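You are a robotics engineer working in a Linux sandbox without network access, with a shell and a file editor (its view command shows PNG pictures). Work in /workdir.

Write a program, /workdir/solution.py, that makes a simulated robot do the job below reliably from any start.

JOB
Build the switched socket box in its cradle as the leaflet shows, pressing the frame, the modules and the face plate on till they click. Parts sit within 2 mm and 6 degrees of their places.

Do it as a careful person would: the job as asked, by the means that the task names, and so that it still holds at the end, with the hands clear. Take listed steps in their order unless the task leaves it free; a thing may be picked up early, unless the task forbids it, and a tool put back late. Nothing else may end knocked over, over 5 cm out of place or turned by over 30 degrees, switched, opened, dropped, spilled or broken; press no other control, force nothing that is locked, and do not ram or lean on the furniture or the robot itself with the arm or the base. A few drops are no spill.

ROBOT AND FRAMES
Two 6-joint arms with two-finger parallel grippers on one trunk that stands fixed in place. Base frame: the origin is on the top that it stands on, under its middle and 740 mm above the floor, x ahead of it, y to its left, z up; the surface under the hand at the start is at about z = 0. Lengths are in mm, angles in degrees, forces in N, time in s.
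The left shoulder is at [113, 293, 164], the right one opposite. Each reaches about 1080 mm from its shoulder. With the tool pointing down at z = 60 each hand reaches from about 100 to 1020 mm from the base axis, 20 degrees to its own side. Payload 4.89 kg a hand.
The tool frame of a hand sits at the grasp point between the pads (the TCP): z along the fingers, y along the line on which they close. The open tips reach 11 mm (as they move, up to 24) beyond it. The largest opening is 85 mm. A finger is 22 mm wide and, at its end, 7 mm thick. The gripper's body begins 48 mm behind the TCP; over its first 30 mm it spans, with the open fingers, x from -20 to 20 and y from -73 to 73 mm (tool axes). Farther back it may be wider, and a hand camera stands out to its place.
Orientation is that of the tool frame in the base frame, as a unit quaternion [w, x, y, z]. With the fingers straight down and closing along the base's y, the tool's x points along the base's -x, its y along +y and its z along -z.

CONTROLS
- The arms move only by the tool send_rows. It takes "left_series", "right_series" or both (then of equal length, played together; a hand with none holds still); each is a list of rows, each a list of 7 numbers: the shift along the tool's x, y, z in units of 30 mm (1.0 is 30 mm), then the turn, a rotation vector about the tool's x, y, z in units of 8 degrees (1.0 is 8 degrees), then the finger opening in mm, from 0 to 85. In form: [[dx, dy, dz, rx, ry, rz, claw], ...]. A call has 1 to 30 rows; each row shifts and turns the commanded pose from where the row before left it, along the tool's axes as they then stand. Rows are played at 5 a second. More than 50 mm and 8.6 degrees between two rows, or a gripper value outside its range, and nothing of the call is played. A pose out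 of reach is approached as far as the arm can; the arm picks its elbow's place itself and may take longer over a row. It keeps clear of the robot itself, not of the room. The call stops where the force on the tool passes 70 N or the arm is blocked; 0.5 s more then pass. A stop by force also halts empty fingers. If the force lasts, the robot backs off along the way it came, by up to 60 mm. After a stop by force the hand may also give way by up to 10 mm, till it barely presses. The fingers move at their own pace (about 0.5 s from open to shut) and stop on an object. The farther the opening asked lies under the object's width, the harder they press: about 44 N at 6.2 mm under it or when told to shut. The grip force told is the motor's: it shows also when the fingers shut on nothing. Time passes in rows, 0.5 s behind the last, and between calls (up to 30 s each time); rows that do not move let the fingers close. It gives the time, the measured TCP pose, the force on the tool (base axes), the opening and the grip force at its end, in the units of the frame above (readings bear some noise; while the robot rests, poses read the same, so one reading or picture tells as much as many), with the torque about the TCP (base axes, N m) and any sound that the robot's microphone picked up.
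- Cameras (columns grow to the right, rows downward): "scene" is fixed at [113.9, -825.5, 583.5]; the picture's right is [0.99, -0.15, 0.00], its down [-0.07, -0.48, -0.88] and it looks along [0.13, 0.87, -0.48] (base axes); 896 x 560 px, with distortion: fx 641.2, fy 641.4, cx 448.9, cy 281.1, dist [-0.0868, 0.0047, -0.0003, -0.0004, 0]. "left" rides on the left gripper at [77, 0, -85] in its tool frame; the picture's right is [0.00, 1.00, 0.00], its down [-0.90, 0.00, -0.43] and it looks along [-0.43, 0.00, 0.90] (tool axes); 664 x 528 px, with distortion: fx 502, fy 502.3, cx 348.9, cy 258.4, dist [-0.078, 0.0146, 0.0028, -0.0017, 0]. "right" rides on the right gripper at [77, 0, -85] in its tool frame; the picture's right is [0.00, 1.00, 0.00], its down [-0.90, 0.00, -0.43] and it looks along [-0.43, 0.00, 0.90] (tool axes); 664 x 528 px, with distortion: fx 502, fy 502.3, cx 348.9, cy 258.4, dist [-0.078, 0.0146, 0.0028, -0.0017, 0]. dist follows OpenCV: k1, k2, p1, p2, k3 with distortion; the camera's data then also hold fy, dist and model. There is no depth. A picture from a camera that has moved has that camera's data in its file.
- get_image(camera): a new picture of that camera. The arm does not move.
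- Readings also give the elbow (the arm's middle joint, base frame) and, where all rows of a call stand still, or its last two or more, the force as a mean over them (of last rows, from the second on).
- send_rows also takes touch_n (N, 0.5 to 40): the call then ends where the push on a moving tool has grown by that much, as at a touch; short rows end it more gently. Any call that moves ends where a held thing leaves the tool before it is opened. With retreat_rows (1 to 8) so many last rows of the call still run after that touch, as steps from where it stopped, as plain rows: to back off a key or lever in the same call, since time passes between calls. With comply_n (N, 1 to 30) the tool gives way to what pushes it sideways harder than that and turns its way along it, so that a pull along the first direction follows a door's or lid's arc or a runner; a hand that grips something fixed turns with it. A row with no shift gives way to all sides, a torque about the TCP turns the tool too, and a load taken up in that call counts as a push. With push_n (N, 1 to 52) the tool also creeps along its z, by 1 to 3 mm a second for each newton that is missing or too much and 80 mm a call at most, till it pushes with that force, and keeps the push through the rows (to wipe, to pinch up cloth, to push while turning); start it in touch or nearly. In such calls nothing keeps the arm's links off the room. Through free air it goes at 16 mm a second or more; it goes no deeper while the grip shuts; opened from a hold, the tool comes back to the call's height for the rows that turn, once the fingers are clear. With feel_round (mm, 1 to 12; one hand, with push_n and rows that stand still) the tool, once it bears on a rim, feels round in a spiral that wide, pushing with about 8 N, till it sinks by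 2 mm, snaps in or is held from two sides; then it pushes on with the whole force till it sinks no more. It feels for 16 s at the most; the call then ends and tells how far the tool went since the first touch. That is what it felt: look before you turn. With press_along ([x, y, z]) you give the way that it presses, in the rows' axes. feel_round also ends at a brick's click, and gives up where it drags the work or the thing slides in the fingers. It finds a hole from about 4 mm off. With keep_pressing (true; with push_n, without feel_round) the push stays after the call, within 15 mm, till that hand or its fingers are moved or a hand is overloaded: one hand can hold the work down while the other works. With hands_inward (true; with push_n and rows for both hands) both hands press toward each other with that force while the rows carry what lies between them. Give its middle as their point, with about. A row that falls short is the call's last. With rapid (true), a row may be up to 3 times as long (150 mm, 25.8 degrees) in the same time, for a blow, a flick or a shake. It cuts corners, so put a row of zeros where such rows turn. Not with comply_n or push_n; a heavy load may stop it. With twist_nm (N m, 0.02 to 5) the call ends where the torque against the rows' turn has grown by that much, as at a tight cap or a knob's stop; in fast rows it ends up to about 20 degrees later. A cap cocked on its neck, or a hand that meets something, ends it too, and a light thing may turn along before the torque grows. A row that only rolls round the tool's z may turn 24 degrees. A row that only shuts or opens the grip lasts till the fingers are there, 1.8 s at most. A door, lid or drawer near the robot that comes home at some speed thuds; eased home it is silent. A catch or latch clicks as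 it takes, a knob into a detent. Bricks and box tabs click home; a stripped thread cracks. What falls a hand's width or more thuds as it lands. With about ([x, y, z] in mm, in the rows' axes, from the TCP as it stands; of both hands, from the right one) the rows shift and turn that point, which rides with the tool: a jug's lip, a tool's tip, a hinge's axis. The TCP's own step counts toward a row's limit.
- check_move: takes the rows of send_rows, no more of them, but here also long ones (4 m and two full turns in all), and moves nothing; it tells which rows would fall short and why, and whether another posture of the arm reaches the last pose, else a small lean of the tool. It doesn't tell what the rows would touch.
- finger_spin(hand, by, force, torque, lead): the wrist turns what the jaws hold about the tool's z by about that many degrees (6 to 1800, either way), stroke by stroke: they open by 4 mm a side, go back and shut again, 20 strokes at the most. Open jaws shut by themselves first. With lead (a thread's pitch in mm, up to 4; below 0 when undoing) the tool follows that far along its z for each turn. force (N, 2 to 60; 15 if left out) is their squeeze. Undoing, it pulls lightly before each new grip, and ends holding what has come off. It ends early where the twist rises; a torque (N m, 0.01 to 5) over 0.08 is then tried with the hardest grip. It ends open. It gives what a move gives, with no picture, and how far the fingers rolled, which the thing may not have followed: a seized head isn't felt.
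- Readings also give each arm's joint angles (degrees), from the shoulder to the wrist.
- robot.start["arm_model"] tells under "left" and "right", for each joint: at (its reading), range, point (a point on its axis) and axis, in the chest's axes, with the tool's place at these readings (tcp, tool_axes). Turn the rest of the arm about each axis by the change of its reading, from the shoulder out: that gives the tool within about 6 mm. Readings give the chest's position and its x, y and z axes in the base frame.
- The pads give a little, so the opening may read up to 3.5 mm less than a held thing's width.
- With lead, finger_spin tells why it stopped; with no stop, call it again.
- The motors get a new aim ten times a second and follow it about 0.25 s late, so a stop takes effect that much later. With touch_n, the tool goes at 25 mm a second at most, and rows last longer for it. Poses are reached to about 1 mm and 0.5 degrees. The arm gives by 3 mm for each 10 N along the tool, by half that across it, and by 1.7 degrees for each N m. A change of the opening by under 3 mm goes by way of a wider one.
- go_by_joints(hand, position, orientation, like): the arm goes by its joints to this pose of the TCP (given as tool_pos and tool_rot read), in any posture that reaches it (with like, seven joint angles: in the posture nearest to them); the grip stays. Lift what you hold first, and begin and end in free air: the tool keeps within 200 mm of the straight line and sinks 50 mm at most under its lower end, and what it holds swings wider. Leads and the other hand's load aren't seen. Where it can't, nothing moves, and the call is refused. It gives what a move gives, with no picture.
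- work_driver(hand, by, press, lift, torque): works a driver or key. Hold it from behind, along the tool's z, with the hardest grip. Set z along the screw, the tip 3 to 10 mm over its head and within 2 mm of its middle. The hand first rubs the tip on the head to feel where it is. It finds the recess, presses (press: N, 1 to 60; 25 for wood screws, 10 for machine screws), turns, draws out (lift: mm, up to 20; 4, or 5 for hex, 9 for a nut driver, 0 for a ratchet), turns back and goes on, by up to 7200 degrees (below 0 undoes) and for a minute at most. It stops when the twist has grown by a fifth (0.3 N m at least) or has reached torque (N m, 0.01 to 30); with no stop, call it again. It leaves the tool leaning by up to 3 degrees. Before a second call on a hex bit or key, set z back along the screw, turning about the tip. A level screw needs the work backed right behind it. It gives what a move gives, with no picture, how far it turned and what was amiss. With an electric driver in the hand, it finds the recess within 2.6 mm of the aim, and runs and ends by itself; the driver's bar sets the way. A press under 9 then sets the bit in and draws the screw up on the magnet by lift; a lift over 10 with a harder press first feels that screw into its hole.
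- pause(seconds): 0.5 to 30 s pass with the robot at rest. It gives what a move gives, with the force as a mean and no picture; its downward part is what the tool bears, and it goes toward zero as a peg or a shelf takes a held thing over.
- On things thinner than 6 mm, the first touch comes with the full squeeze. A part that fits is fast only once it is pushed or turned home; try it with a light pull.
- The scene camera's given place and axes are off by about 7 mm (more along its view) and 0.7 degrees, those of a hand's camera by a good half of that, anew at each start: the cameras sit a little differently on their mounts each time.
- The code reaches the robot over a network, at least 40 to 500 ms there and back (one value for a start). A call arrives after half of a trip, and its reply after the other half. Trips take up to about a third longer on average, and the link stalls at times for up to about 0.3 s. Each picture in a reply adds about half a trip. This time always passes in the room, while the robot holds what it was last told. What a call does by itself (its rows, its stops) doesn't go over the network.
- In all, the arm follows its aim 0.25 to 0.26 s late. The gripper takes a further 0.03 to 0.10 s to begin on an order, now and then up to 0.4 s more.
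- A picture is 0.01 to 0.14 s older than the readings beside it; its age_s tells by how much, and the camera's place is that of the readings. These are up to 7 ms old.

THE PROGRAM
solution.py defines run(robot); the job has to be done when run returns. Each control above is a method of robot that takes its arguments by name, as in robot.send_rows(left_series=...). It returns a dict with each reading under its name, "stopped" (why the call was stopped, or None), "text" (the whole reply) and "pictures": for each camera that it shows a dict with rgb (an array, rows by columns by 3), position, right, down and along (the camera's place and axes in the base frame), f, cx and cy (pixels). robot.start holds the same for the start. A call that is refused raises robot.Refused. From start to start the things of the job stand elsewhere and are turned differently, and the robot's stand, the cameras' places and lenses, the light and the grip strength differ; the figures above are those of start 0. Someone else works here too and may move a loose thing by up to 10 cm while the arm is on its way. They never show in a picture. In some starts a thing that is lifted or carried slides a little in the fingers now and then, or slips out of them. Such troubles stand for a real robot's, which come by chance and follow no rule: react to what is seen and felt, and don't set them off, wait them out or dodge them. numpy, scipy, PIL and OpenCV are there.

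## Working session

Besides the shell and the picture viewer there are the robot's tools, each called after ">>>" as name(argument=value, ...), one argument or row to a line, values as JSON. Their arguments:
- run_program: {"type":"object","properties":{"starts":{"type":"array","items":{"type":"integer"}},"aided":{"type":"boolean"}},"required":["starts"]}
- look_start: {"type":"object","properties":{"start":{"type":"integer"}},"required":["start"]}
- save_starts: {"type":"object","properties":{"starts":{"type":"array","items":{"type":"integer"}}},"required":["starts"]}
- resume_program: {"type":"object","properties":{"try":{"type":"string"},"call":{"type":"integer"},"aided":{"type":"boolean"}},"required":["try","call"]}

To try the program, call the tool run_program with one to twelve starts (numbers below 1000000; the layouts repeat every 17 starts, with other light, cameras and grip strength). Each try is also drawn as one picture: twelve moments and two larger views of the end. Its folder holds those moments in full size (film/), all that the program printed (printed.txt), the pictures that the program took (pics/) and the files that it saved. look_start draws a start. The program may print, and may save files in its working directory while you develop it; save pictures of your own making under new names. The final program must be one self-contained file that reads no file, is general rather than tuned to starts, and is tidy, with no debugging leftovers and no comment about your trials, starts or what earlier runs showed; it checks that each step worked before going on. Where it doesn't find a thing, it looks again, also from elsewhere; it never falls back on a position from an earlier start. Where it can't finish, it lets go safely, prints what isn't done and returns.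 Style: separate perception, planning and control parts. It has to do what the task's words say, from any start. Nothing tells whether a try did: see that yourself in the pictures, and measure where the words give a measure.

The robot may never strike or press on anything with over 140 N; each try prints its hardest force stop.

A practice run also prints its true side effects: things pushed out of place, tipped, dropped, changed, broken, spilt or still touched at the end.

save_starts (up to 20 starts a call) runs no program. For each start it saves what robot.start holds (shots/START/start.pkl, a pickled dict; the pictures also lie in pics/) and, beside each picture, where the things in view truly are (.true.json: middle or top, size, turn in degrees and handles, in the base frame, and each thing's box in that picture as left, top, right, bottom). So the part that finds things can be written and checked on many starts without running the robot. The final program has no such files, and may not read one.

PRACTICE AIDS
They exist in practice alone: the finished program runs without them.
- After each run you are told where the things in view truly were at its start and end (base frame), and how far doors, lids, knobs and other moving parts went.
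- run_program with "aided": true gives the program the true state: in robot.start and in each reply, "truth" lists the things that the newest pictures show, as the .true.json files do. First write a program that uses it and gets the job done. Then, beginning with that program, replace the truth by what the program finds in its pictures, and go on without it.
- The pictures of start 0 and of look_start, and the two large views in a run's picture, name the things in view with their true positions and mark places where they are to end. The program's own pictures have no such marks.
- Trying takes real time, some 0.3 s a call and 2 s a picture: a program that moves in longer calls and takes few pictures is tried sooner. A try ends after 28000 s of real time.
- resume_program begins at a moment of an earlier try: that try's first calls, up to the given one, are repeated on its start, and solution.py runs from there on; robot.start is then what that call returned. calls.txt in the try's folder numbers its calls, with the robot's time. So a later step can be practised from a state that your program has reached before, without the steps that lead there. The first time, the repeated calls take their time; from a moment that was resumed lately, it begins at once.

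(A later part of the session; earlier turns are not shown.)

```bash
cd /workdir/dev; cat src/50_job.py
```

```text
# ======================================================================================
# The job
# ======================================================================================

CLOSE = 190.0
OVERVIEW = [((x, y, 0.0), 430.0) for x, ys in ((370.0, (0.0, 280.0)), (140.0, (280.0, 0.0, -280.0)), (370.0, (-280.0,))) for y in ys]
COMBING = [((x, side * y, 0.0), 310.0) for x, side in ((440.0, 1.0), (250.0, -1.0), (60.0, 1.0)) for y in np.arange(-450.0, 451.0, 180.0)]
CALIBRATION_VIEWS = [(0.0, 25.0), (0.0, 0.0), (75.0, 25.0), (75.0, 45.0), (-75.0, 25.0), (-75.0, 45.0)]
SETBACKS_PER_STEP = 12
VAIN_SEARCHES = 4


class Job:
    """Works through the leaflet's steps. After a setback it takes the work up again where it stands."""

    def __init__(self, robot):
        self.hands = Hands(robot)
        self.bench = self.hands.bench
        self.started = False
        self.missed, self.vain_searches = [], 0

    def next_step(self):
        return next((step for step in range(len(LEAFLET_STEPS)) if step not in self.bench.done), None)

    def proceed(self):
        if not self.started:
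            self.hands.draw_in()
            self.started = True
        lost = self.hands.come_free()
        if lost is not None and self.next_step() not in self.bench.begun:
            self.seek(self.bench.take_in, [(lost, 300.0)])
        if not self.bench.located:
            self.get_bearings()
        self.calibrate_once()
        while (step := self.next_step()) is not None:
            if step in self.bench.begun:
                self.secure(step)
                continue
            if LEAFLET_STEPS[step][0] is FRAME:
                self.check_inner_parts(step)
            self.fetch(step)
            if self.hands.insert(step):
                self.bench.done.add(step)

    def seek(self, find, spots):
        """Looks at one spot after the other till a view shows what is sought."""
        for target, distance in spots:
            view = self.hands.look_at(target, distance, (10.0, 25.0), (0.0,)) or self.hands.look_at(target, distance, (10.0, 25.0, 40.0))
            if view is not None and (found := find(view)) is not None:
                return found
        return None

    def get_bearings(self):
        """Finds the leaflet, the shell and the loose parts."""
        bench = self.bench
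        if bench.leaflet is None:
            bench.leaflet = self.seek(find_leaflet, [((440.0, y, 0.0), 480.0) for y in (0.0, 180.0, -180.0)])
        shell = self.seek(lambda view: find_box(view, bench.box), [((280.0, 0.0, 0.0), 380.0)] + OVERVIEW)
        if shell is None:
            raise Setback("the back shell is not to be seen")
        bench.shell, bench.board_turn = shell, None
        views = self.calibrate([shell, shell @ turn("z", 180.0)])
        bench.board_turn, bench.located = board_turn(views, bench.shell), True
        self.seek(bench.take_in, OVERVIEW)

    def calibrate(self, candidates):
        """Finds the shell's exact pose and the working camera's place on its mount from views all round it."""
        arm, bench = self.hands.arm, self.bench
        target = apply(candidates[0], SHELL.shape.middle)
        views = [self.hands.look_at(target, 205.0, (lean,), (yaw, yaw - 15.0, yaw + 15.0)) for yaw, lean in CALIBRATION_VIEWS]
        views = [view for view in views if view is not None]
        surveyed = survey_box(views, bench.box, candidates, bench.surroundings(), arm.mount)
        if surveyed is None:
            raise Setback("the back shell could not be measured")
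        (arm.mount, bench.shell), arm.calibrated = surveyed, True
        return views

    def calibrate_once(self):
        if not self.hands.arm.calibrated:
            self.calibrate([self.bench.shell])

    def change_over(self):
        self.hands.change_over()
        self.calibrate_once()

    def inspect(self, part):
        """Takes a close look at a part, with the other hand if need be."""
        distance = CLOSE + 0.5 * part.kind.shape.half[0]
        views = self.hands.look_around(part.middle, distance)
        if not views:
            self.change_over()
            views = self.hands.look_around(part.middle, distance) or self.hands.look_around(part.middle, distance + 100.0)
        self.bench.examine(views, part)

    def locate(self, kind):
        """A part of a kind, or a lying module that may be one, as it is seen from close by."""
        bench = self.bench
        for _ in range(10):
            spots = [(hint, 300.0) for hint in bench.hints[:-4:-1]] + [(bench.shell[:3, 3], 230.0)] + OVERVIEW + COMBING
            part = bench.likeliest(kind) or self.seek(lambda view: bench.take_in(view) or bench.likeliest(kind), spots)
            if part is None:
                self.vain_searches += 1
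                bench.dismissed.clear()
                bench.hints.append(bench.shell[:3, 3])
                self.change_over()
                break
            if part.inspected:
                return part
            self.inspect(part)
        raise Setback(f"no {kind.name} is to be found")

    def fetch(self, step):
        """Gets a step's part into a hand, after turning it upright or moving it to a free spot if it has to be."""
        hands, kind = self.hands, LEAFLET_STEPS[step][0]
        for _ in range(5):
            part = self.locate(kind)
            if part.kind is kind and part.tilt < 42.0:
                if self.pick(part, lambda arm: fitting_grasps(hands.space(arm), part, step, self.bench.seat(step), arm.tool)):
                    return
            grasp = self.pick(part, lambda arm: rolling_grasps(hands.space(arm), self.bench, part))
            if grasp is not None:
                hands.lay_down(grasp.rest)
            elif not self.slide(part):
                part.inspected, part.failures, self.missed = False, part.failures + 1, []
                raise Setback(f"there is no way to take hold of the {part.kind.name}")
        raise Setback(f"the {kind.name} does not come to stand upright")

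    def pick(self, part, grasps_of):
        """Picks a part up by the first grasp that either hand can get to and that has not failed before; gives that grasp, or None."""
        for arm in (self.hands.arm, self.hands.other):
            untried = (grasp for grasp in grasps_of(arm)
                       if not any(by is arm and max(gap(tool, part.pose @ grasp.pose)) < 5.0 for by, tool in self.missed))
            for grasp in itertools.islice(untried, 8):
                if arm is not self.hands.arm:
                    self.change_over()
                self.missed.append((arm, part.pose @ grasp.pose))
                if self.hands.pick(part, grasp):
                    self.missed = []
                    return grasp
        return None

    def slide(self, part):
        """Slides a part with either hand to where there is room to take hold of it; tells whether there was a way."""
        for arm in (self.hands.arm, self.hands.other):
            for path in sliding_paths(self.hands.space(arm), part):
                if arm is not self.hands.arm:
                    self.change_over()
                if self.hands.slide(part, path):
                    return True
        return False

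    def box_views(self, step):
        views = self.hands.look_around(apply(self.bench.seat(step), LEAFLET_STEPS[step][0].shape.middle), CLOSE)
        if not views:
            raise Setback("there is no place from which to look at the box")
        self.bench.located = any(self.bench.track_shell(view) for view in reversed(views))
        if not self.bench.located:
            raise Setback("the box no longer stands where it was")
        return views

    def secure(self, step):
        """Looks whether a step's part lies in its place and presses it home if it is not yet."""
        bench, kind = self.bench, LEAFLET_STEPS[step][0]
        views = self.box_views(step)
        state = bench.state_of(views, step)
        if state == ENTERED or state == SEATED and kind.snaps:
            home = self.hands.press(step)
            views = self.box_views(step)
            state = SEATED if home and kind.snaps else bench.state_of(views, step)
            if state == SEATED and kind.snaps and not home:
                raise Setback(f"the {kind.name} has not clicked")
        if state == SEATED:
            bench.done.add(step)
            return
        bench.begun.discard(step)
        bench.hints.append(bench.seat(step)[:3, 3])
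        for view in views:
            bench.take_in(view)
        raise Setback(f"the {kind.name} is not in its place")

    def check_inner_parts(self, step):
        """Checks the parts that the frame is to cover; those that have come out of place count as not done."""
        views = self.box_views(step)
        self.bench.done -= {earlier for earlier in range(step) if self.bench.state_of(views, earlier) != SEATED}
        if self.next_step() != step:
            raise Setback(f"the {LEAFLET_STEPS[self.next_step()][0].name} has come out of its place")


def run(robot):
    job, setbacks = Job(robot), [0] * len(LEAFLET_STEPS)
    while (step := job.next_step()) is not None and setbacks[step] < SETBACKS_PER_STEP and job.vain_searches < VAIN_SEARCHES:
        try:
            job.proceed()
        except (Setback, robot.Refused) as setback:
            print(f"Setback: {setback}.")
            setbacks[job.next_step() or 0] += 1
    try:
        job.hands.withdraw()
    except (Setback, robot.Refused) as setback:
        print(f"The hand is not clear: {setback}.")
    missing = [kind.name for step, (kind, _) in enumerate(LEAFLET_STEPS) if step not in job.bench.done]
    print("Not fitted: " + ", ".join(missing) + "." if missing else "The socket box is built.")
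```

```bash
cd /workdir/dev; cat src/00_head.py src/15_parts.py src/45_hands.py | cut -c1-220 | head -c 29000
```

```text
"""Builds the switched socket box in its cradle, step by step as the leaflet shows.

Parts of the program: frames and shapes, perception, planning, control, the job.
Lengths are in mm and angles in degrees; a pose is a 4 x 4 matrix in the robot's base frame.
"""
import heapq
import itertools
from dataclasses import dataclass, replace
from functools import cached_property, lru_cache

import cv2
import numpy as np
from scipy.spatial import ConvexHull
from scipy.spatial.distance import cdist
from scipy.spatial.transform import Rotation

# ======================================================================================
# Frames
# ======================================================================================

UP = np.array([0.0, 0.0, 1.0])


def pose(rotation=None, position=(0.0, 0.0, 0.0)):
    matrix = np.eye(4)
    if rotation is not None:
        matrix[:3, :3] = rotation
    matrix[:3, 3] = position
    return matrix


def shift(x=0.0, y=0.0, z=0.0):
    return pose(None, (x, y, z))


def turn(axis, degrees):
    """A turn about "x", "y" or "z"."""
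    cos, sin = np.cos(np.radians(degrees)), np.sin(np.radians(degrees))
    i, j = {"x": (1, 2), "y": (2, 0), "z": (0, 1)}[axis]
    matrix = np.eye(4)
    matrix[i, i], matrix[i, j], matrix[j, i], matrix[j, j] = cos, -sin, sin, cos
    return matrix


def twist(vector):
    """The pose of a shift (first three numbers) and a rotation vector in degrees (last three)."""
    return pose(cv2.Rodrigues(np.radians(np.asarray(vector[3:6], float)))[0], vector[:3])


def untwist(matrix):
    spin = (matrix[(2, 0, 1), (1, 2, 0)] - matrix[(1, 2, 0), (2, 0, 1)]) / 2
    sine, cosine = np.linalg.norm(spin), (np.trace(matrix[:3, :3]) - 1.0) / 2
    if cosine < -0.9:
        return np.concatenate([matrix[:3, 3], Rotation.from_matrix(matrix[:3, :3]).as_rotvec(degrees=True)])
    return np.concatenate([matrix[:3, 3], spin * np.degrees(np.arctan2(sine, cosine)) / max(sine, 1e-12)])


def inverse(matrix):
    return pose(matrix[:3, :3].T, -matrix[:3, :3].T @ matrix[:3, 3])


def apply(matrix, points):
    return np.asarray(points, float) @ matrix[:3, :3].T + matrix[:3, 3]


def unit(vectors):
    return vectors / np.maximum(np.linalg.norm(vectors, axis=-1, keepdims=True), 1e-9)


def gap(first, second):
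    """Distance and angle between two poses."""
    vector = untwist(inverse(first) @ second)
    return np.linalg.norm(vector[:3]), np.linalg.norm(vector[3:])


def blend(first, second, share):
    return first @ twist(untwist(inverse(first) @ second) * share)


def wrap(degrees):
    return (degrees + 180.0) % 360.0 - 180.0


def heading(vector):
    return np.degrees(np.arctan2(vector[1], vector[0]))


def angle_between(first, second):
    return np.degrees(np.arccos(np.clip(unit(first) @ unit(second), -1.0, 1.0)))


def swing(start, end):
    """The smallest rotation that takes one direction to another."""
    axis = unit(np.cross(start, end))
    return twist(np.r_[0.0, 0.0, 0.0, axis * angle_between(start, end)])


def turned_in_place(matrix, rotation):
    return pose(rotation[:3, :3] @ matrix[:3, :3], matrix[:3, 3])


TOOL_DOWN = turn("y", 180.0)


# ======================================================================================
# The kit. Each thing's frame lies in the middle of its underside, with z up.
# ======================================================================================

def shell_shape():
    """The back shell; its notched wall is at -y."""
    front = (-30.0, -27.6)
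    half = [box((57.6, 60.0), 30.0, (0.0, 30.0)),
            slab([(36.0, 0.0), (60.0, 0.0), (60.0, 30.0), (37.5, 30.0), (36.0, 28.5)], front),
            box((20.0, 36.0), front, (0.0, 12.0)),
            box((46.6, 57.6), 12.0, (0.0, 30.0)),
            np.vstack([disc(51.0, 0.0, 2.7, (30.0, 33.0)), disc(51.0, 0.0, 1.0, (36.5,))]),
            box((18.2, 18.9), (-7.0, 11.0), (0.0, 5.3))]
    whole = [box(60.0, 30.0, (0.0, 3.1)), box(60.0, (27.6, 30.0), (0.0, 30.0)),
             slab([(-20.0, 0.0), (20.0, 0.0), (20.0, 28.5), (18.5, 30.0), (-18.5, 30.0), (-20.0, 28.5)], front),
             box(18.9, (-7.0, -6.3), (0.0, 5.3)), box(18.9, (10.3, 11.0), (0.0, 5.3))]
    return Shape(mirrored([(points, WHITE) for points in half], 0) + [(points, WHITE) for points in whole], 2.5)


def board_shape():
    """The work board with the cradle, the empty nests and the frame's stand, in the shell's frame."""
    cradle = [(box((40.0, 70.5), (30.8, 40.5), (0.0, 8.5)), BROWN), (box((60.8, 70.5), (15.0, 40.5), (0.0, 8.5)), BROWN)]
    nests = [box((x - 14.5, x + 14.5), (-40.0, 6.0), (0.0, 5.0)) for x in (111.0, 158.0, 205.0, 252.0)]
    nests += [box((x - 16.5, x + 16.5), (-33.5, -14.5), (0.0, 5.0)) for x in (-186.0, -243.0)]
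    stand = box((-241.0, -139.0), (49.0, 91.0), (0.0, 10.0))
    return Shape([(box(280.0, (-60.0, 150.0), (-BOARD_THICKNESS, 0.0)), WOOD)] + mirrored(mirrored(cradle, 0), 1)
                 + [(points, BROWN) for points in nests + [stand]], 8.0)


def terminal_shape():
    screws = [(disc(x, y, 2.15, (13.0, 15.05)), BRASS) for x in (-3.05, 3.05) for y in (-10.0, 0.0, 10.0)]
    holes = [(slab(circle(y, 6.5, 2.0), (-6.95, 6.95))[:, (1, 0, 2)], BRASS) for y in (-10.0, 0.0, 10.0)]
    return Shape([(bevelled(6.85, 16.85, (0.2, 15.0), 1.2), GREEN)] + screws + holes, 1.5)


def entry_shape():
    flange = slab([(-8.8, 0.0), (8.8, 0.0), (10.95, 2.1), (10.95, 17.8), (-10.95, 17.8), (-10.95, 2.1)], (1.85, 4.2))
    return Shape(mirrored([(flange, DARK)], 1) + [(box(7.6, 1.85, (0.0, 17.8)), DARK)], 1.2)


def frame_shape():
    def rail(inner, outer, length):
        return np.vstack([box((inner, outer), length, (0.0, 5.6)), box((inner + 1.2, outer), length, (5.6, 6.8))])

    ends = mirrored([(rail(42.5, 56.55, 26.5), GREY)], 0)
    sides = mirrored([(rail(17.4, 26.5, 56.55)[:, (1, 0, 2)], GREY)], 1)
    bars = [(np.vstack([box((x - 1.5, x + 1.5), 20.0, (0.0, 5.6)), box((x - 0.4, x + 0.4), 20.0, (6.7, 6.8))]), GREY)
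            for x in (-22.0, 0.0, 22.0)]
    return Shape(ends + sides + bars, 2.5)


def module_shape(face):
    return Shape([(bevelled(10.6, 19.95, (17.9, 27.1), 1.2), WHITE), (box(8.5, 17.2, (0.2, 17.9)), DARK)] + face, 1.5)


def plate_shape():
    def rim(inner, outer, length):
        return [np.vstack([box((inner, outer), length, (13.0, 14.1)), box((inner, outer - 0.9), length - 0.9, (14.1, 15.0))]),
                box((outer - 2.55, outer), length, (0.0, 14.1))]

    ends = [(points, WHITE) for points in rim(44.5, 59.95, 30.0)]
    sides = [(points[:, (1, 0, 2)], WHITE) for points in rim(20.65, 30.0, 59.95)]
    return Shape(mirrored(ends, 0) + mirrored(sides, 1), 2.5)


@dataclass(eq=False)
class Kind:
    """A kind of part. It looks the same after a half turn about z and is fitted with the fingers closing along its y."""
    name: str
    shape: Shape
    grip_zone: np.ndarray = None    # the box on whose sides the pads bear
    grip_depth: float = 0.0         # how far the finger tips go below the top of that box
    lead_in: float = 0.0            # the height over its seat at which the part meets the box
    entered: float = 0.0            # below this height over its seat it has found its way in
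    press_opening: float = 0.0      # the opening at which the finger tips can press on it
    snaps: bool = False
    upright_bonus: float = 0.03

    @cached_property
    def rests(self):
        """The poses in which the part lies still on a level surface, with its middle over the origin."""
        hull, poses = ConvexHull(self.shape.corners), []
        for plane in hull.equations:
            corners = self.shape.corners[np.abs(self.shape.corners @ plane[:3] + plane[3]) < 0.2]
            lying = swing(plane[:3], -UP) if plane[2] < 0.999 else turn("x", 180.0)
            lying = shift(*-apply(lying, self.shape.middle)[:2], -plane[3]) @ lying
            steady = ConvexHull(apply(lying, corners)[:, :2]).equations[:, 2].max() < -0.28 * apply(lying, self.shape.middle)[2]
            if steady and not any(np.allclose(np.abs(other[2, :3]), np.abs(lying[2, :3]), atol=0.2)
                                  and abs(other[2, 2] - lying[2, 2]) < 0.5 for other in poses):
                poses.append(lying)
        return sorted(poses, key=lambda lying: -lying[2, 2])

    @cached_property
    def ways_to_lie(self):
        """The rests, with those on a side both ways round."""
        return self.rests + [rest @ turn("z", 180.0) for rest in self.rests if abs(rest[2, 2]) < 0.99]


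BOARD_THICKNESS = 9.0
LOW_FIXTURES = 21.0
BOARD = board_shape()
LEAFLET = Shape([(slab([(-2.0, 0.0), (193.0, 0.0), (186.0, 268.0), (-2.0, 3.0)], (-213.0, 213.0)), UNKNOWN)])
ROCKER = [(bevelled(7.9, 15.5, (26.0, 29.9), 1.2), RED)]
SLOTS = mirrored([(box(4.0, (5.3, 7.6), (26.0, 27.15)), DARK), (disc(0.0, 9.35, 2.8, (26.0, 27.15)), DARK)], 1)
MODULE_CAP = box(10.6, 20.0, (18.0, 27.0))

SHELL = Kind("back shell", shell_shape())
TERMINAL = Kind("terminal block", terminal_shape(), box(7.0, 17.0, (0.0, 15.0)), 8.5, 2.2, 1.1, upright_bonus=0.1)
ENTRY = Kind("cord entry", entry_shape(), box(11.0, 4.4, (0.0, 18.0)), 9.0, 18.0, 4.0, upright_bonus=0.05)
FRAME = Kind("frame", frame_shape(), box(56.5, 26.5, (0.0, 7.0)), 5.0, 6.5, 2.2, 39.0, True, upright_bonus=0.1)
SWITCH = Kind("switch", module_shape(ROCKER), MODULE_CAP, 6.8, 18.0, 13.5, 34.0, True)
OUTLET = Kind("outlet", module_shape(SLOTS), MODULE_CAP, 6.8, 18.0, 13.5, 28.0, True)
PLATE = Kind("face plate", plate_shape(), box(60.0, 30.0, (0.0, 15.0)), 10.0, 8.0, 2.2, 44.0, True)
MODULES = (SWITCH, OUTLET)

# The leaflet's steps in their order: each part with its seat in the shell's frame.
LEAFLET_STEPS = [(TERMINAL, shift(0.0, 2.0, 3.3) @ turn("z", 90.0)),
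                 (ENTRY, shift(-28.0, -28.8, 12.0)), (ENTRY, shift(28.0, -28.8, 12.0)),
                 (FRAME, shift(0.0, 0.0, 30.0)),
                 (SWITCH, shift(-11.0, 0.0, 19.0)), (SWITCH, shift(11.0, 0.0, 19.0)),
                 (OUTLET, shift(-33.0, 0.0, 19.0)), (OUTLET, shift(33.0, 0.0, 19.0)),
                 (PLATE, shift(0.0, 0.0, 30.0))]


def on_board(placed):
    """The pose made level and set on the board's top."""
    return shift(*placed[:2, 3], BOARD_THICKNESS) @ turn("z", heading(placed[:3, 0]))


@lru_cache(maxsize=None)
def box_shape(steps):
    """The shell with the parts of these steps in it."""
    parts = [(apply(seat, points), material) for kind, seat in (LEAFLET_STEPS[step] for step in steps)
             for points, material in kind.shape.solids]
    return Shape(SHELL.shape.solids + parts, 3.0)


# ======================================================================================
# Control: both hands and what they can do
# ======================================================================================

PARKED = np.array([-120.0, -5.0, 90.0, 85.0, 90.0, -30.0])
ALONG_PADS = np.array([1.0, 0.0, 1.0, 0.0, 1.0, 0.0])
SQUEEZE = 12.0
HOVER = 22.0
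GUARD = {"step": 5.0, "touch_n": 6.0}


class Hands:
    """Both arms, of which one works while the other waits out of its way."""

    def __init__(self, robot):
        self.arm, self.other = Arm(robot, "left"), Arm(robot, "right")
        self.bench = Bench([arm.kinematics.foot for arm in (self.arm, self.other)])
        self.hold = None

    def space(self, arm=None):
        """The space of the working arm, or that of the other one once they have changed over."""
        arm = arm or self.arm
        idle, joints = (self.other, self.other.joints) if arm is self.arm else (self.arm, PARKED)
        tool, links = idle.kinematics.forward(joints)
        spheres = np.vstack([links, hand_spheres(tool, 85.0)[::4]]) + (0.0, 0.0, 0.0, BETWEEN_ARMS)
        return Space(arm.kinematics, bench_blocks(self.bench), np.vstack([beads(TRUNK), spheres]))

    def outline(self, opening):
        """The fingers' opening and the load that a move has to leave room for."""
        return (opening, None) if self.hold is None else (self.hold.width, load_spheres(self.hold))

    def grips(self):
        return self.hold is not None and abs(self.arm.opening - self.hold.width) < 3.6

    def check_hold(self):
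        if self.hold is not None and not self.grips():
            raise Setback(f"the {self.hold.kind.name} has slipped out of the fingers")

    def travel(self, goal, opening=85.0, onward=()):
        """Takes the hand to a pose through free air, if it could go on from there through more poses; tells whether it got there."""
        arm = self.arm
        if gap(arm.aim, arm.tool)[0] > 2.5:
            arm.aim = arm.tool
        if self.hold is None:
            arm.claw = opening
        space, start = self.space(), arm.aim
        for way in (space, space.eased()):
            for path in itertools.islice(routes(way, start, goal, *self.outline(opening)), 3):
                if arm.can_follow([*path, *onward]):
                    return self.take(path)
                if onward and arm.can_follow(path):
                    return False
        return False

    def take(self, path):
        """Follows a free path; where something stops the hand, it goes back. Tells whether it got through."""
        if self.arm.follow(path, step=45.0 if self.hold is None else 30.0):
            return True
        self.check_hold()
        self.arm.go_back(path)
        return False

    def approach(self, goal, way, short, opening=85.0):
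        """Takes the hand toward a pose in close quarters, at last gently along a direction, and stops short; tells if there was a way."""
        space = self.space()
        stages = [shift(*(-back * way)) @ goal for back in short + np.arange(0.0, 90.0, 8.0)]
        entry = next((stage for stage in stages if space.allows(stage, *self.outline(opening), margin=9.0)), None)
        if entry is None or not self.travel(entry, opening, [goal]):
            return False
        if not (self.arm.settle(entry, 3.0) and self.arm.settle(stages[0], 2.0, **GUARD)):
            self.check_hold()
            raise Setback("the hand met something on its way in")
        return True

    def rise(self):
        """Lifts the hand out of close quarters, or else draws it back, till the fingers have room to open."""
        arm, space = self.arm, self.space()
        outlines = [self.outline(opening) for opening in (round(arm.opening), 85.0)]
        moves = (shift(*(distance * way)) for way in (UP, -arm.tool[:3, 2]) for distance in np.arange(0.0, 100.0, 8.0))
        clear = (move for move in moves if all(space.allows(move @ arm.tool, *outline, margin=12.0) for outline in outlines))
        move = next(clear, shift(z=60.0))
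        if move[:3, 3].any() and not arm.follow([move @ arm.aim], step=10.0) and self.hold is not None:
            self.check_hold()
            raise Setback(f"the {self.hold.kind.name} did not come along")

    def draw_in(self):
        """Takes both hands up and back from wherever they start, and parks one."""
        for arm in (self.arm, self.other):
            raised = shift(z=max(390.0 - arm.aim[2, 3], 0.0)) @ arm.aim
            arm.follow([raised, drawn_in(arm.kinematics, raised)])
        self.change_over()

    def change_over(self):
        """Parks the working arm and takes the other."""
        if not self.travel(self.arm.kinematics.forward(PARKED)[0]):
            raise Setback("the arm found no way to its parking place")
        self.arm, self.other = self.other, self.arm

    def look_at(self, target, distance, leans, yaws=range(0, 360, 15)):
        """A view of a point from a distance, or None if the hand has no place for it."""
        tools = viewpoints(self.space(), self.bench.scene(), target, distance, leans, self.arm.mount, self.arm.tool, yaws)
        return self.arm.look() if any(map(self.travel, itertools.islice(tools, 5))) else None

    def look_around(self, target, distance):
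        """Up to two views of a point from different sides."""
        first = self.look_at(target, distance, (30.0, 15.0, 45.0, 0.0))
        if first is None:
            return []
        yaw = heading(first.pose[:3, 2])
        second = (self.look_at(target, distance, (40.0, 25.0), yaw + np.array([-110.0, -90.0, -70.0, 70.0, 90.0, 110.0]))
                  or self.look_at(target, distance + 30.0, (45.0, 5.0), yaw + np.array([-45.0, -20.0, 0.0, 20.0, 45.0])))
        return [first] if second is None else [first, second]

    def watch_hold(self):
        """Measures how the part sits in the fingers now, and gives the view."""
        self.check_hold()
        view = self.arm.look()
        self.bench.track_hold(view, self.hold)
        return view

    def pick(self, part, grasp):
        """Picks a part up; tells whether there was a way to it."""
        arm, around = self.arm, grasp.pose @ shift(y=grasp.aside)
        goal = part.pose @ around
        if not self.approach(goal, goal[:3, 2], APPROACH, grasp.gape):
            return False
        part.inspected = False
        if not self.bench.track_part(arm.look(), part):
            raise Setback(f"the {part.kind.name} no longer lies where it was seen")
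        goal = part.pose @ around
        if not (arm.settle(goal @ shift(z=-APPROACH), 1.2, **GUARD) and arm.settle(goal, 0.7, **GUARD)):
            raise Setback(f"the fingers met something at the {part.kind.name}")
        miss = twist(untwist(inverse(arm.tool) @ goal) * ALONG_PADS)
        arm.set_claw(grasp.width - SQUEEZE)
        if abs(arm.opening - grasp.width) > 3.0:
            arm.set_claw(grasp.gape)
            raise Setback(f"the fingers did not close on the {part.kind.name}")
        self.hold = Hold(part.kind, miss @ inverse(grasp.pose) @ turn("z", grasp.flip), grasp.width)
        self.bench.forget(part)
        self.rise()
        self.watch_hold()
        return True

    def slide(self, part, path):
        """Presses the shut finger tips on a part and slides it along a path; tells whether there was a way to it."""
        arm = self.arm
        if not self.approach(path[0], -UP, APPROACH, 0.0):
            return False
        part.inspected = False
        if not arm.settle(shift(z=5.0) @ path[0], 0.7, **GUARD) or arm.lift(-9.0, step=1.5, touch_n=3.0):
            part.failures += 1
            raise Setback(f"the {part.kind.name} does not lie as it was seen")
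        arm.follow([stage @ inverse(path[0]) @ arm.aim for stage in path], push_n=5.0)
        part.pose, arm.aim = path[-1] @ inverse(path[0]) @ part.pose, arm.tool
        self.rise()
        return True

    def let_go(self, clearance):
        """Opens the fingers by a clearance and lifts them away."""
        self.arm.set_claw(self.hold.width + clearance)
        self.hold = None
        self.rise()

    def lay_down(self, rest):
        """Lays the held part on a free spot in one of its ways of lying."""
        arm, hold = self.arm, self.hold
        spots = free_spots(self.bench, hold.kind, (arm.tool @ hold.pose)[:3, 3])
        for place in itertools.islice(resting_places(self.space(), spots, hold, rest, arm.tool), 12):
            if self.approach(place @ inverse(hold.pose), -UP, 12.0):
                self.watch_hold()
                arm.lift(-20.0, step=1.5, touch_n=3.0)
                self.bench.note(Sighting(hold.kind, place, 0.5, 0.5, 1.0, 0.0))
                return self.let_go(2 * RELEASE_GAP)
        raise Setback(f"there is no place to lay the {hold.kind.name}")

    def over_seat(self, step, height):
        """The tool's pose with the held part at a height over a step's seat."""
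        return self.bench.seat(step) @ shift(z=height) @ inverse(self.hold.pose)

    def height_over_seat(self, step):
        return self.arm.tool[2, 3] - self.over_seat(step, 0.0)[2, 3]

    def line_up(self, step, height):
        """Brings the held part to a height over its seat and corrects by sight till it stands there."""
        arm = self.arm
        for _ in range(3):
            free = arm.settle(self.over_seat(step, height), 1.0, **GUARD)
            if not free:
                self.check_hold()
                arm.lift(4.0)
            self.watch_box()
            if free and gap(self.over_seat(step, height), arm.tool)[0] < 2.0:
                break
        if not arm.settle(self.over_seat(step, height), **GUARD):
            self.check_hold()
            raise Setback(f"something is in the way of the {self.hold.kind.name}")

    def watch_box(self):
        """Measures both the held part and the box under it."""
        view = self.watch_hold()
        if not self.bench.track_shell(view, [(self.hold.kind.shape, view.tool @ self.hold.pose)]):
            self.bench.located = False
            raise Setback("the box no longer stands where it was")

    def insert(self, step):
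        """Puts the held part into a step's seat and presses it on; tells whether it clicked."""
        arm, kind, snaps = self.arm, self.hold.kind, self.arm.snaps

        def entered():
            return arm.snaps > snaps or self.height_over_seat(step) < kind.entered

        if not self.approach(self.over_seat(step, 0.0), -UP, kind.lead_in + HOVER):
            raise Setback(f"there is no way to the box with the {kind.name}")
        self.bench.begun.add(step)
        self.watch_box()
        for attempt in range(4):
            self.line_up(step, kind.lead_in + 3.5)
            arm.lift(-kind.lead_in - 8.0, step=2.0, touch_n=5.0)
            if attempt and not entered():
                self.check_hold()
                arm.feel_for_opening()
            if entered():
                break
            self.check_hold()
            arm.lift(kind.lead_in + 3.5 - self.height_over_seat(step), step=4.0)
        else:
            raise Setback(f"the {kind.name} does not go into its place")
        if kind.snaps and self.grips():
            arm.lift(-7.0 - self.height_over_seat(step), step=1.5, touch_n=16.0)
        self.let_go(RELEASE_GAP)
        return arm.snaps > snaps

    def press(self, step):
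        """Presses a part that lies in its place home with the finger tips; tells whether it clicked or went all the way."""
        arm, kind, snaps = self.arm, LEAFLET_STEPS[step][0], self.arm.snaps
        for goal in pressing_poses(self.space(), step, self.bench.seat(step), arm.tool):
            if self.approach(goal, -UP, kind.lead_in + 6.0, kind.press_opening):
                arm.settle(shift(z=kind.lead_in + 6.0) @ goal, 0.8, **GUARD)
                touched = not arm.go(shift(z=-12.0) @ goal, step=1.5, touch_n=26.0 if kind.snaps else 8.0)
                home = arm.snaps > snaps or touched and abs(arm.tool[2, 3] - goal[2, 3]) < 1.2
                self.rise()
                return home
        raise Setback(f"there is no way to press on the {kind.name}")

    def come_free(self):
        """Gets the hand empty and into free air, whatever went before; gives the spot over which a part was lost, if one was."""
        lost = None
        if self.hold is not None and not self.grips():
            lost, self.hold = apply(self.arm.tool @ self.hold.pose, self.hold.kind.shape.middle) * (1.0, 1.0, 0.0), None
            self.bench.hints.append(lost)
        self.rise()
        if self.hold is not None:
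            placed = self.watch_hold().tool @ self.hold.pose
            self.lay_down(min(self.hold.kind.ways_to_lie, key=lambda rest: angle_between(rest[2, :3], placed[2, :3])))
        return lost

    def withdraw(self):
        """Sets down what may still be held, right where it is, and takes the hand away from the work."""
        if self.grips():
            self.arm.lift(-self.arm.tool[2, 3], step=5.0, touch_n=3.0)
            self.let_go(RELEASE_GAP)
        self.hold = None
        self.rise()
        if not self.travel(drawn_in(self.arm.kinematics, shift(z=300.0 - self.arm.aim[2, 3]) @ self.arm.aim)):
            self.arm.lift(max(200.0 - self.arm.aim[2, 3], 0.0))
```

```bash
cd /workdir/dev; cat src/40_control.py; sed -n 130,270p src/45_hands.py
```

```text
# ======================================================================================
# Control: one arm
# ======================================================================================

class Setback(Exception):
    """Something went wrong that may be tried again."""


class Arm:
    """One arm: keeps track of its aim and its readings, moves it and takes its pictures."""

    def __init__(self, robot, side):
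        self.robot, self.side = robot, side
        self.kinematics = Kinematics(robot.start["arm_model"][side], np.array(robot.start["chest position"]))
        self.snaps = 0
        self.read(robot.start)
        self.aim, self.claw = self.tool, 85.0
        self.mount, self.calibrated = inverse(self.tool) @ stated_pose(robot.start["pictures"][side]), False

    def read(self, reply):
        w, x, y, z = reply[self.side + "_tool_rot"]
        self.tool = pose(Rotation.from_quat((x, y, z, w)).as_matrix(), reply[self.side + "_tool_pos"])
        self.joints = np.delete(reply[self.side + "_joint angles"], 2)
        self.opening = reply[self.side + "_opening"]
        self.force = np.array(reply[self.side + "_contact_force"])
        self.stopped = reply["stopped"]
        self.snaps += any("snap" in line or "click" in line for line in reply["text"].splitlines() if line.startswith("heard"))

    def rows(self, path):
        steps = [untwist(inverse(start) @ end) for start, end in zip([self.aim] + path, path)]
        return [[*map(float, step[:3] / 30.0), *map(float, step[3:] / 8.0), float(self.claw)] for step in steps]

    def follow(self, waypoints, step=45.0, rest=1, **options):
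        """Moves through the waypoints and rests some rows; tells whether the last one was reached."""
        path = subdivide([self.aim, *waypoints], step, 8.0)
        path += [(path or [self.aim])[-1]] * rest
        for first in range(0, len(path), 30):
            stretch = path[first:first + 30]
            self.read(self.robot.send_rows(**{self.side + "_series": self.rows(stretch)}, **options))
            distance, angle = gap(self.tool, stretch[-1])
            if self.stopped or distance > 14.0 or angle > 4.0:
                nearest = min([self.aim] + subdivide([self.aim] + stretch, 0.5, 0.5), key=lambda aim: sum(gap(aim, self.tool)))
                self.aim = nearest if gap(nearest, self.tool)[0] < 4.0 else self.tool
                return False
            self.aim = stretch[-1]
        return True

    def go(self, goal, **options):
        """Moves straight to a pose by the way that the readings show to be left."""
        return self.follow([goal @ inverse(self.tool) @ self.aim], **options)

    def settle(self, goal, slack=0.55, **options):
        """Moves straight to a pose and corrects till the hand stands there; tells whether nothing stopped it."""
        for _ in range(4):
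            if np.all(np.abs(untwist(inverse(goal) @ self.tool)) < slack * np.array([1.0, 1.0, 1.4, 0.7, 0.7, 0.7])):
                break
            if not self.go(goal, **options):
                return False
        return True

    def lift(self, height, **options):
        return self.follow([shift(z=height) @ self.aim], **options)

    def go_back(self, waypoints):
        """Returns to the first of the waypoints from where the hand was stopped between them."""
        path = subdivide(waypoints, 20.0, 4.0)
        reached = min(range(len(path)), key=lambda i: sum(gap(path[i], self.tool)), default=0)
        self.follow(path[:reached][::-1] + waypoints[:1])

    def feel_for_opening(self):
        """Presses down lightly and feels round in a small spiral till the held part sinks in."""
        rows, down = self.rows([self.aim] * 5), [*map(float, -self.aim[2, :3])]
        self.read(self.robot.send_rows(**{self.side + "_series": rows}, push_n=10.0, feel_round=2.5, press_along=down))
        self.aim = self.tool

    def can_follow(self, waypoints):
        """Asks the robot whether it can go through the waypoints."""
        path = subdivide([self.aim, *waypoints], 200.0, 30.0) or [self.aim]
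        path = [path[i] for i in np.linspace(0, len(path) - 1, min(len(path), 30)).round().astype(int)]
        return "fall short" not in self.robot.check_move(**{self.side + "_series": self.rows(path)})["text"]

    def set_claw(self, opening):
        self.claw = float(np.clip(opening, 0.0, 85.0))
        self.follow([], rest=3)

    def look(self):
        return View(self.robot.get_image(camera=self.side)["pictures"][self.side], self.tool, self.mount, self.opening)
        if not self.bench.track_part(arm.look(), part):
            raise Setback(f"the {part.kind.name} no longer lies where it was seen")
        goal = part.pose @ around
        if not (arm.settle(goal @ shift(z=-APPROACH), 1.2, **GUARD) and arm.settle(goal, 0.7, **GUARD)):
            raise Setback(f"the fingers met something at the {part.kind.name}")
        miss = twist(untwist(inverse(arm.tool) @ goal) * ALONG_PADS)
        arm.set_claw(grasp.width - SQUEEZE)
        if abs(arm.opening - grasp.width) > 3.0:
            arm.set_claw(grasp.gape)
            raise Setback(f"the fingers did not close on the {part.kind.name}")
        self.hold = Hold(part.kind, miss @ inverse(grasp.pose) @ turn("z", grasp.flip), grasp.width)
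        self.bench.forget(part)
        self.rise()
        self.watch_hold()
        return True

    def slide(self, part, path):
        """Presses the shut finger tips on a part and slides it along a path; tells whether there was a way to it."""
        arm = self.arm
        if not self.approach(path[0], -UP, APPROACH, 0.0):
            return False
        part.inspected = False
        if not arm.settle(shift(z=5.0) @ path[0], 0.7, **GUARD) or arm.lift(-9.0, step=1.5, touch_n=3.0):
            part.failures += 1
            raise Setback(f"the {part.kind.name} does not lie as it was seen")
        arm.follow([stage @ inverse(path[0]) @ arm.aim for stage in path], push_n=5.0)
        part.pose, arm.aim = path[-1] @ inverse(path[0]) @ part.pose, arm.tool
        self.rise()
        return True

    def let_go(self, clearance):
        """Opens the fingers by a clearance and lifts them away."""
        self.arm.set_claw(self.hold.width + clearance)
        self.hold = None
        self.rise()

    def lay_down(self, rest):
        """Lays the held part on a free spot in one of its ways of lying."""
        arm, hold = self.arm, self.hold
        spots = free_spots(self.bench, hold.kind, (arm.tool @ hold.pose)[:3, 3])
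        for place in itertools.islice(resting_places(self.space(), spots, hold, rest, arm.tool), 12):
            if self.approach(place @ inverse(hold.pose), -UP, 12.0):
                self.watch_hold()
                arm.lift(-20.0, step=1.5, touch_n=3.0)
                self.bench.note(Sighting(hold.kind, place, 0.5, 0.5, 1.0, 0.0))
                return self.let_go(2 * RELEASE_GAP)
        raise Setback(f"there is no place to lay the {hold.kind.name}")

    def over_seat(self, step, height):
        """The tool's pose with the held part at a height over a step's seat."""
        return self.bench.seat(step) @ shift(z=height) @ inverse(self.hold.pose)

    def height_over_seat(self, step):
        return self.arm.tool[2, 3] - self.over_seat(step, 0.0)[2, 3]

    def line_up(self, step, height):
        """Brings the held part to a height over its seat and corrects by sight till it stands there."""
        arm = self.arm
        for _ in range(3):
            free = arm.settle(self.over_seat(step, height), 1.0, **GUARD)
            if not free:
                self.check_hold()
                arm.lift(4.0)
            self.watch_box()
            if free and gap(self.over_seat(step, height), arm.tool)[0] < 2.0:
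                break
        if not arm.settle(self.over_seat(step, height), **GUARD):
            self.check_hold()
            raise Setback(f"something is in the way of the {self.hold.kind.name}")

    def watch_box(self):
        """Measures both the held part and the box under it."""
        view = self.watch_hold()
        if not self.bench.track_shell(view, [(self.hold.kind.shape, view.tool @ self.hold.pose)]):
            self.bench.located = False
            raise Setback("the box no longer stands where it was")

    def insert(self, step):
        """Puts the held part into a step's seat and presses it on; tells whether it clicked."""
        arm, kind, snaps = self.arm, self.hold.kind, self.arm.snaps

        def entered():
            return arm.snaps > snaps or self.height_over_seat(step) < kind.entered

        if not self.approach(self.over_seat(step, 0.0), -UP, kind.lead_in + HOVER):
            raise Setback(f"there is no way to the box with the {kind.name}")
        self.bench.begun.add(step)
        self.watch_box()
        for attempt in range(4):
            self.line_up(step, kind.lead_in + 3.5)
            arm.lift(-kind.lead_in - 8.0, step=2.0, touch_n=5.0)
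            if attempt and not entered():
                self.check_hold()
                arm.feel_for_opening()
            if entered():
                break
            self.check_hold()
            arm.lift(kind.lead_in + 3.5 - self.height_over_seat(step), step=4.0)
        else:
            raise Setback(f"the {kind.name} does not go into its place")
        if kind.snaps and self.grips():
            arm.lift(-7.0 - self.height_over_seat(step), step=1.5, touch_n=16.0)
        self.let_go(RELEASE_GAP)
        return arm.snaps > snaps

    def press(self, step):
        """Presses a part that lies in its place home with the finger tips; tells whether it clicked or went all the way."""
        arm, kind, snaps = self.arm, LEAFLET_STEPS[step][0], self.arm.snaps
        for goal in pressing_poses(self.space(), step, self.bench.seat(step), arm.tool):
            if self.approach(goal, -UP, kind.lead_in + 6.0, kind.press_opening):
                arm.settle(shift(z=kind.lead_in + 6.0) @ goal, 0.8, **GUARD)
                touched = not arm.go(shift(z=-12.0) @ goal, step=1.5, touch_n=26.0 if kind.snaps else 8.0)
                home = arm.snaps > snaps or touched and abs(arm.tool[2, 3] - goal[2, 3]) < 1.2
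                self.rise()
                return home
        raise Setback(f"there is no way to press on the {kind.name}")

    def come_free(self):
        """Gets the hand empty and into free air, whatever went before; gives the spot over which a part was lost, if one was."""
        lost = None
        if self.hold is not None and not self.grips():
            lost, self.hold = apply(self.arm.tool @ self.hold.pose, self.hold.kind.shape.middle) * (1.0, 1.0, 0.0), None
            self.bench.hints.append(lost)
        self.rise()
        if self.hold is not None:
            placed = self.watch_hold().tool @ self.hold.pose
            self.lay_down(min(self.hold.kind.ways_to_lie, key=lambda rest: angle_between(rest[2, :3], placed[2, :3])))
        return lost

    def withdraw(self):
        """Sets down what may still be held, right where it is, and takes the hand away from the work."""
        if self.grips():
            self.arm.lift(-self.arm.tool[2, 3], step=5.0, touch_n=3.0)
            self.let_go(RELEASE_GAP)
        self.hold = None
        self.rise()
        if not self.travel(drawn_in(self.arm.kinematics, shift(z=300.0 - self.arm.aim[2, 3]) @ self.arm.aim)):
            self.arm.lift(max(200.0 - self.arm.aim[2, 3], 0.0))
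```

```bash
cd /workdir/dev; cat two.sh; cat ev1.py; (./two.sh ev1.py 013 odd > /tmp/odd2.txt 2>&1; ./two.sh ev1.py 013 false > /tmp/false2.txt 2>&1) ; wc -l /tmp/odd1.txt /tmp/odd2.txt /tmp/false0.txt /tmp/false2.txt
```

```text
#!/bin/bash
python3 "$@" 0/2 > /tmp/o0 2>&1 & python3 "$@" 1/2 > /tmp/o1 2>&1; wait; cat /tmp/o0 /tmp/o1 | sort -k2
# replays the examinations of logged runs:  ev1.py RUNPREFIX [odd|false|all] [part k/n]
from rv import *
import re
def cases(prefix):
    for d in sorted(glob.glob('/workdir/runs/%s*'%prefix)):
        run=os.path.basename(d); spot=None; seen=[]
        if not os.path.exists(d+'/views.pkl'): continue
        R=loadrun(run)
        for l in open(d+'/log.txt'):
            m=re.search(r'inspect <(.*?) \[(.*?)\]',l)
            if m: spot=np.array(m.group(2).split(),float)
            m=re.search(r'examined \[(V.*?)\]',l)
            if m:
                ns=[int(n[1:]) for n in m.group(1).split()]
                ts=[t for n in ns for t in R[n]['truth'] if t['name'] in NAME and np.linalg.norm(np.subtract(t['centre'],spot))<30]
                t=min(ts,key=lambda t:np.linalg.norm(np.subtract(t['centre'],spot)),default=None)
                if sum(np.linalg.norm(spot-s)<10 for s in seen)<2: yield run,[R[n] for n in ns],spot,t
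                seen.append(spot)
if __name__=='__main__':
    mode=sys.argv[2]; k,n=map(int,sys.argv[3].split('/'))
    cs=[c for c in cases(sys.argv[1]) if mode=='all' or (c[3] is None)==(mode=='false') and (mode=='false' or (c[3]['tilt']>10)==(mode=='odd'))]
    for run,xs,spot,t in cs[k::n]:
        b=bench_of(xs[-1]); b.loose=[p for p in b.loose if np.linalg.norm(p.middle-spot)>25 and p.edges>.45]
        vs=[view(x) for x in xs]
        s=scrutinise([Evidence(v,b.full_scene()) for v in vs],spot,b.kinds_left())
        bad=s is not None and s.edges>CLEAR_EDGES and s.colours>.1 if t is None else s is None or s.kind is not NAME[t['name']] or abs(s.tilt-t['tilt'])>8 or np.linalg.norm(s.middle-t['centre'])>2.5 or s.edges<CLEAR_EDGES
        print('BAD' if bad else 'ok ',run,[x['n'] for x in xs],spot,t and (t['name'][-8:],t['tilt']),s and '%s t%.0f c%.2f e%.2f'%(s.kind.name,s.tilt,s.colours,s.edges),'' if not(t and s) else (s.middle-t['centre']).round(1),flush=True)
   29 /tmp/odd1.txt
   29 /tmp/odd2.txt
   36 /tmp/false0.txt
   36 /tmp/false2.txt
  130 total
```

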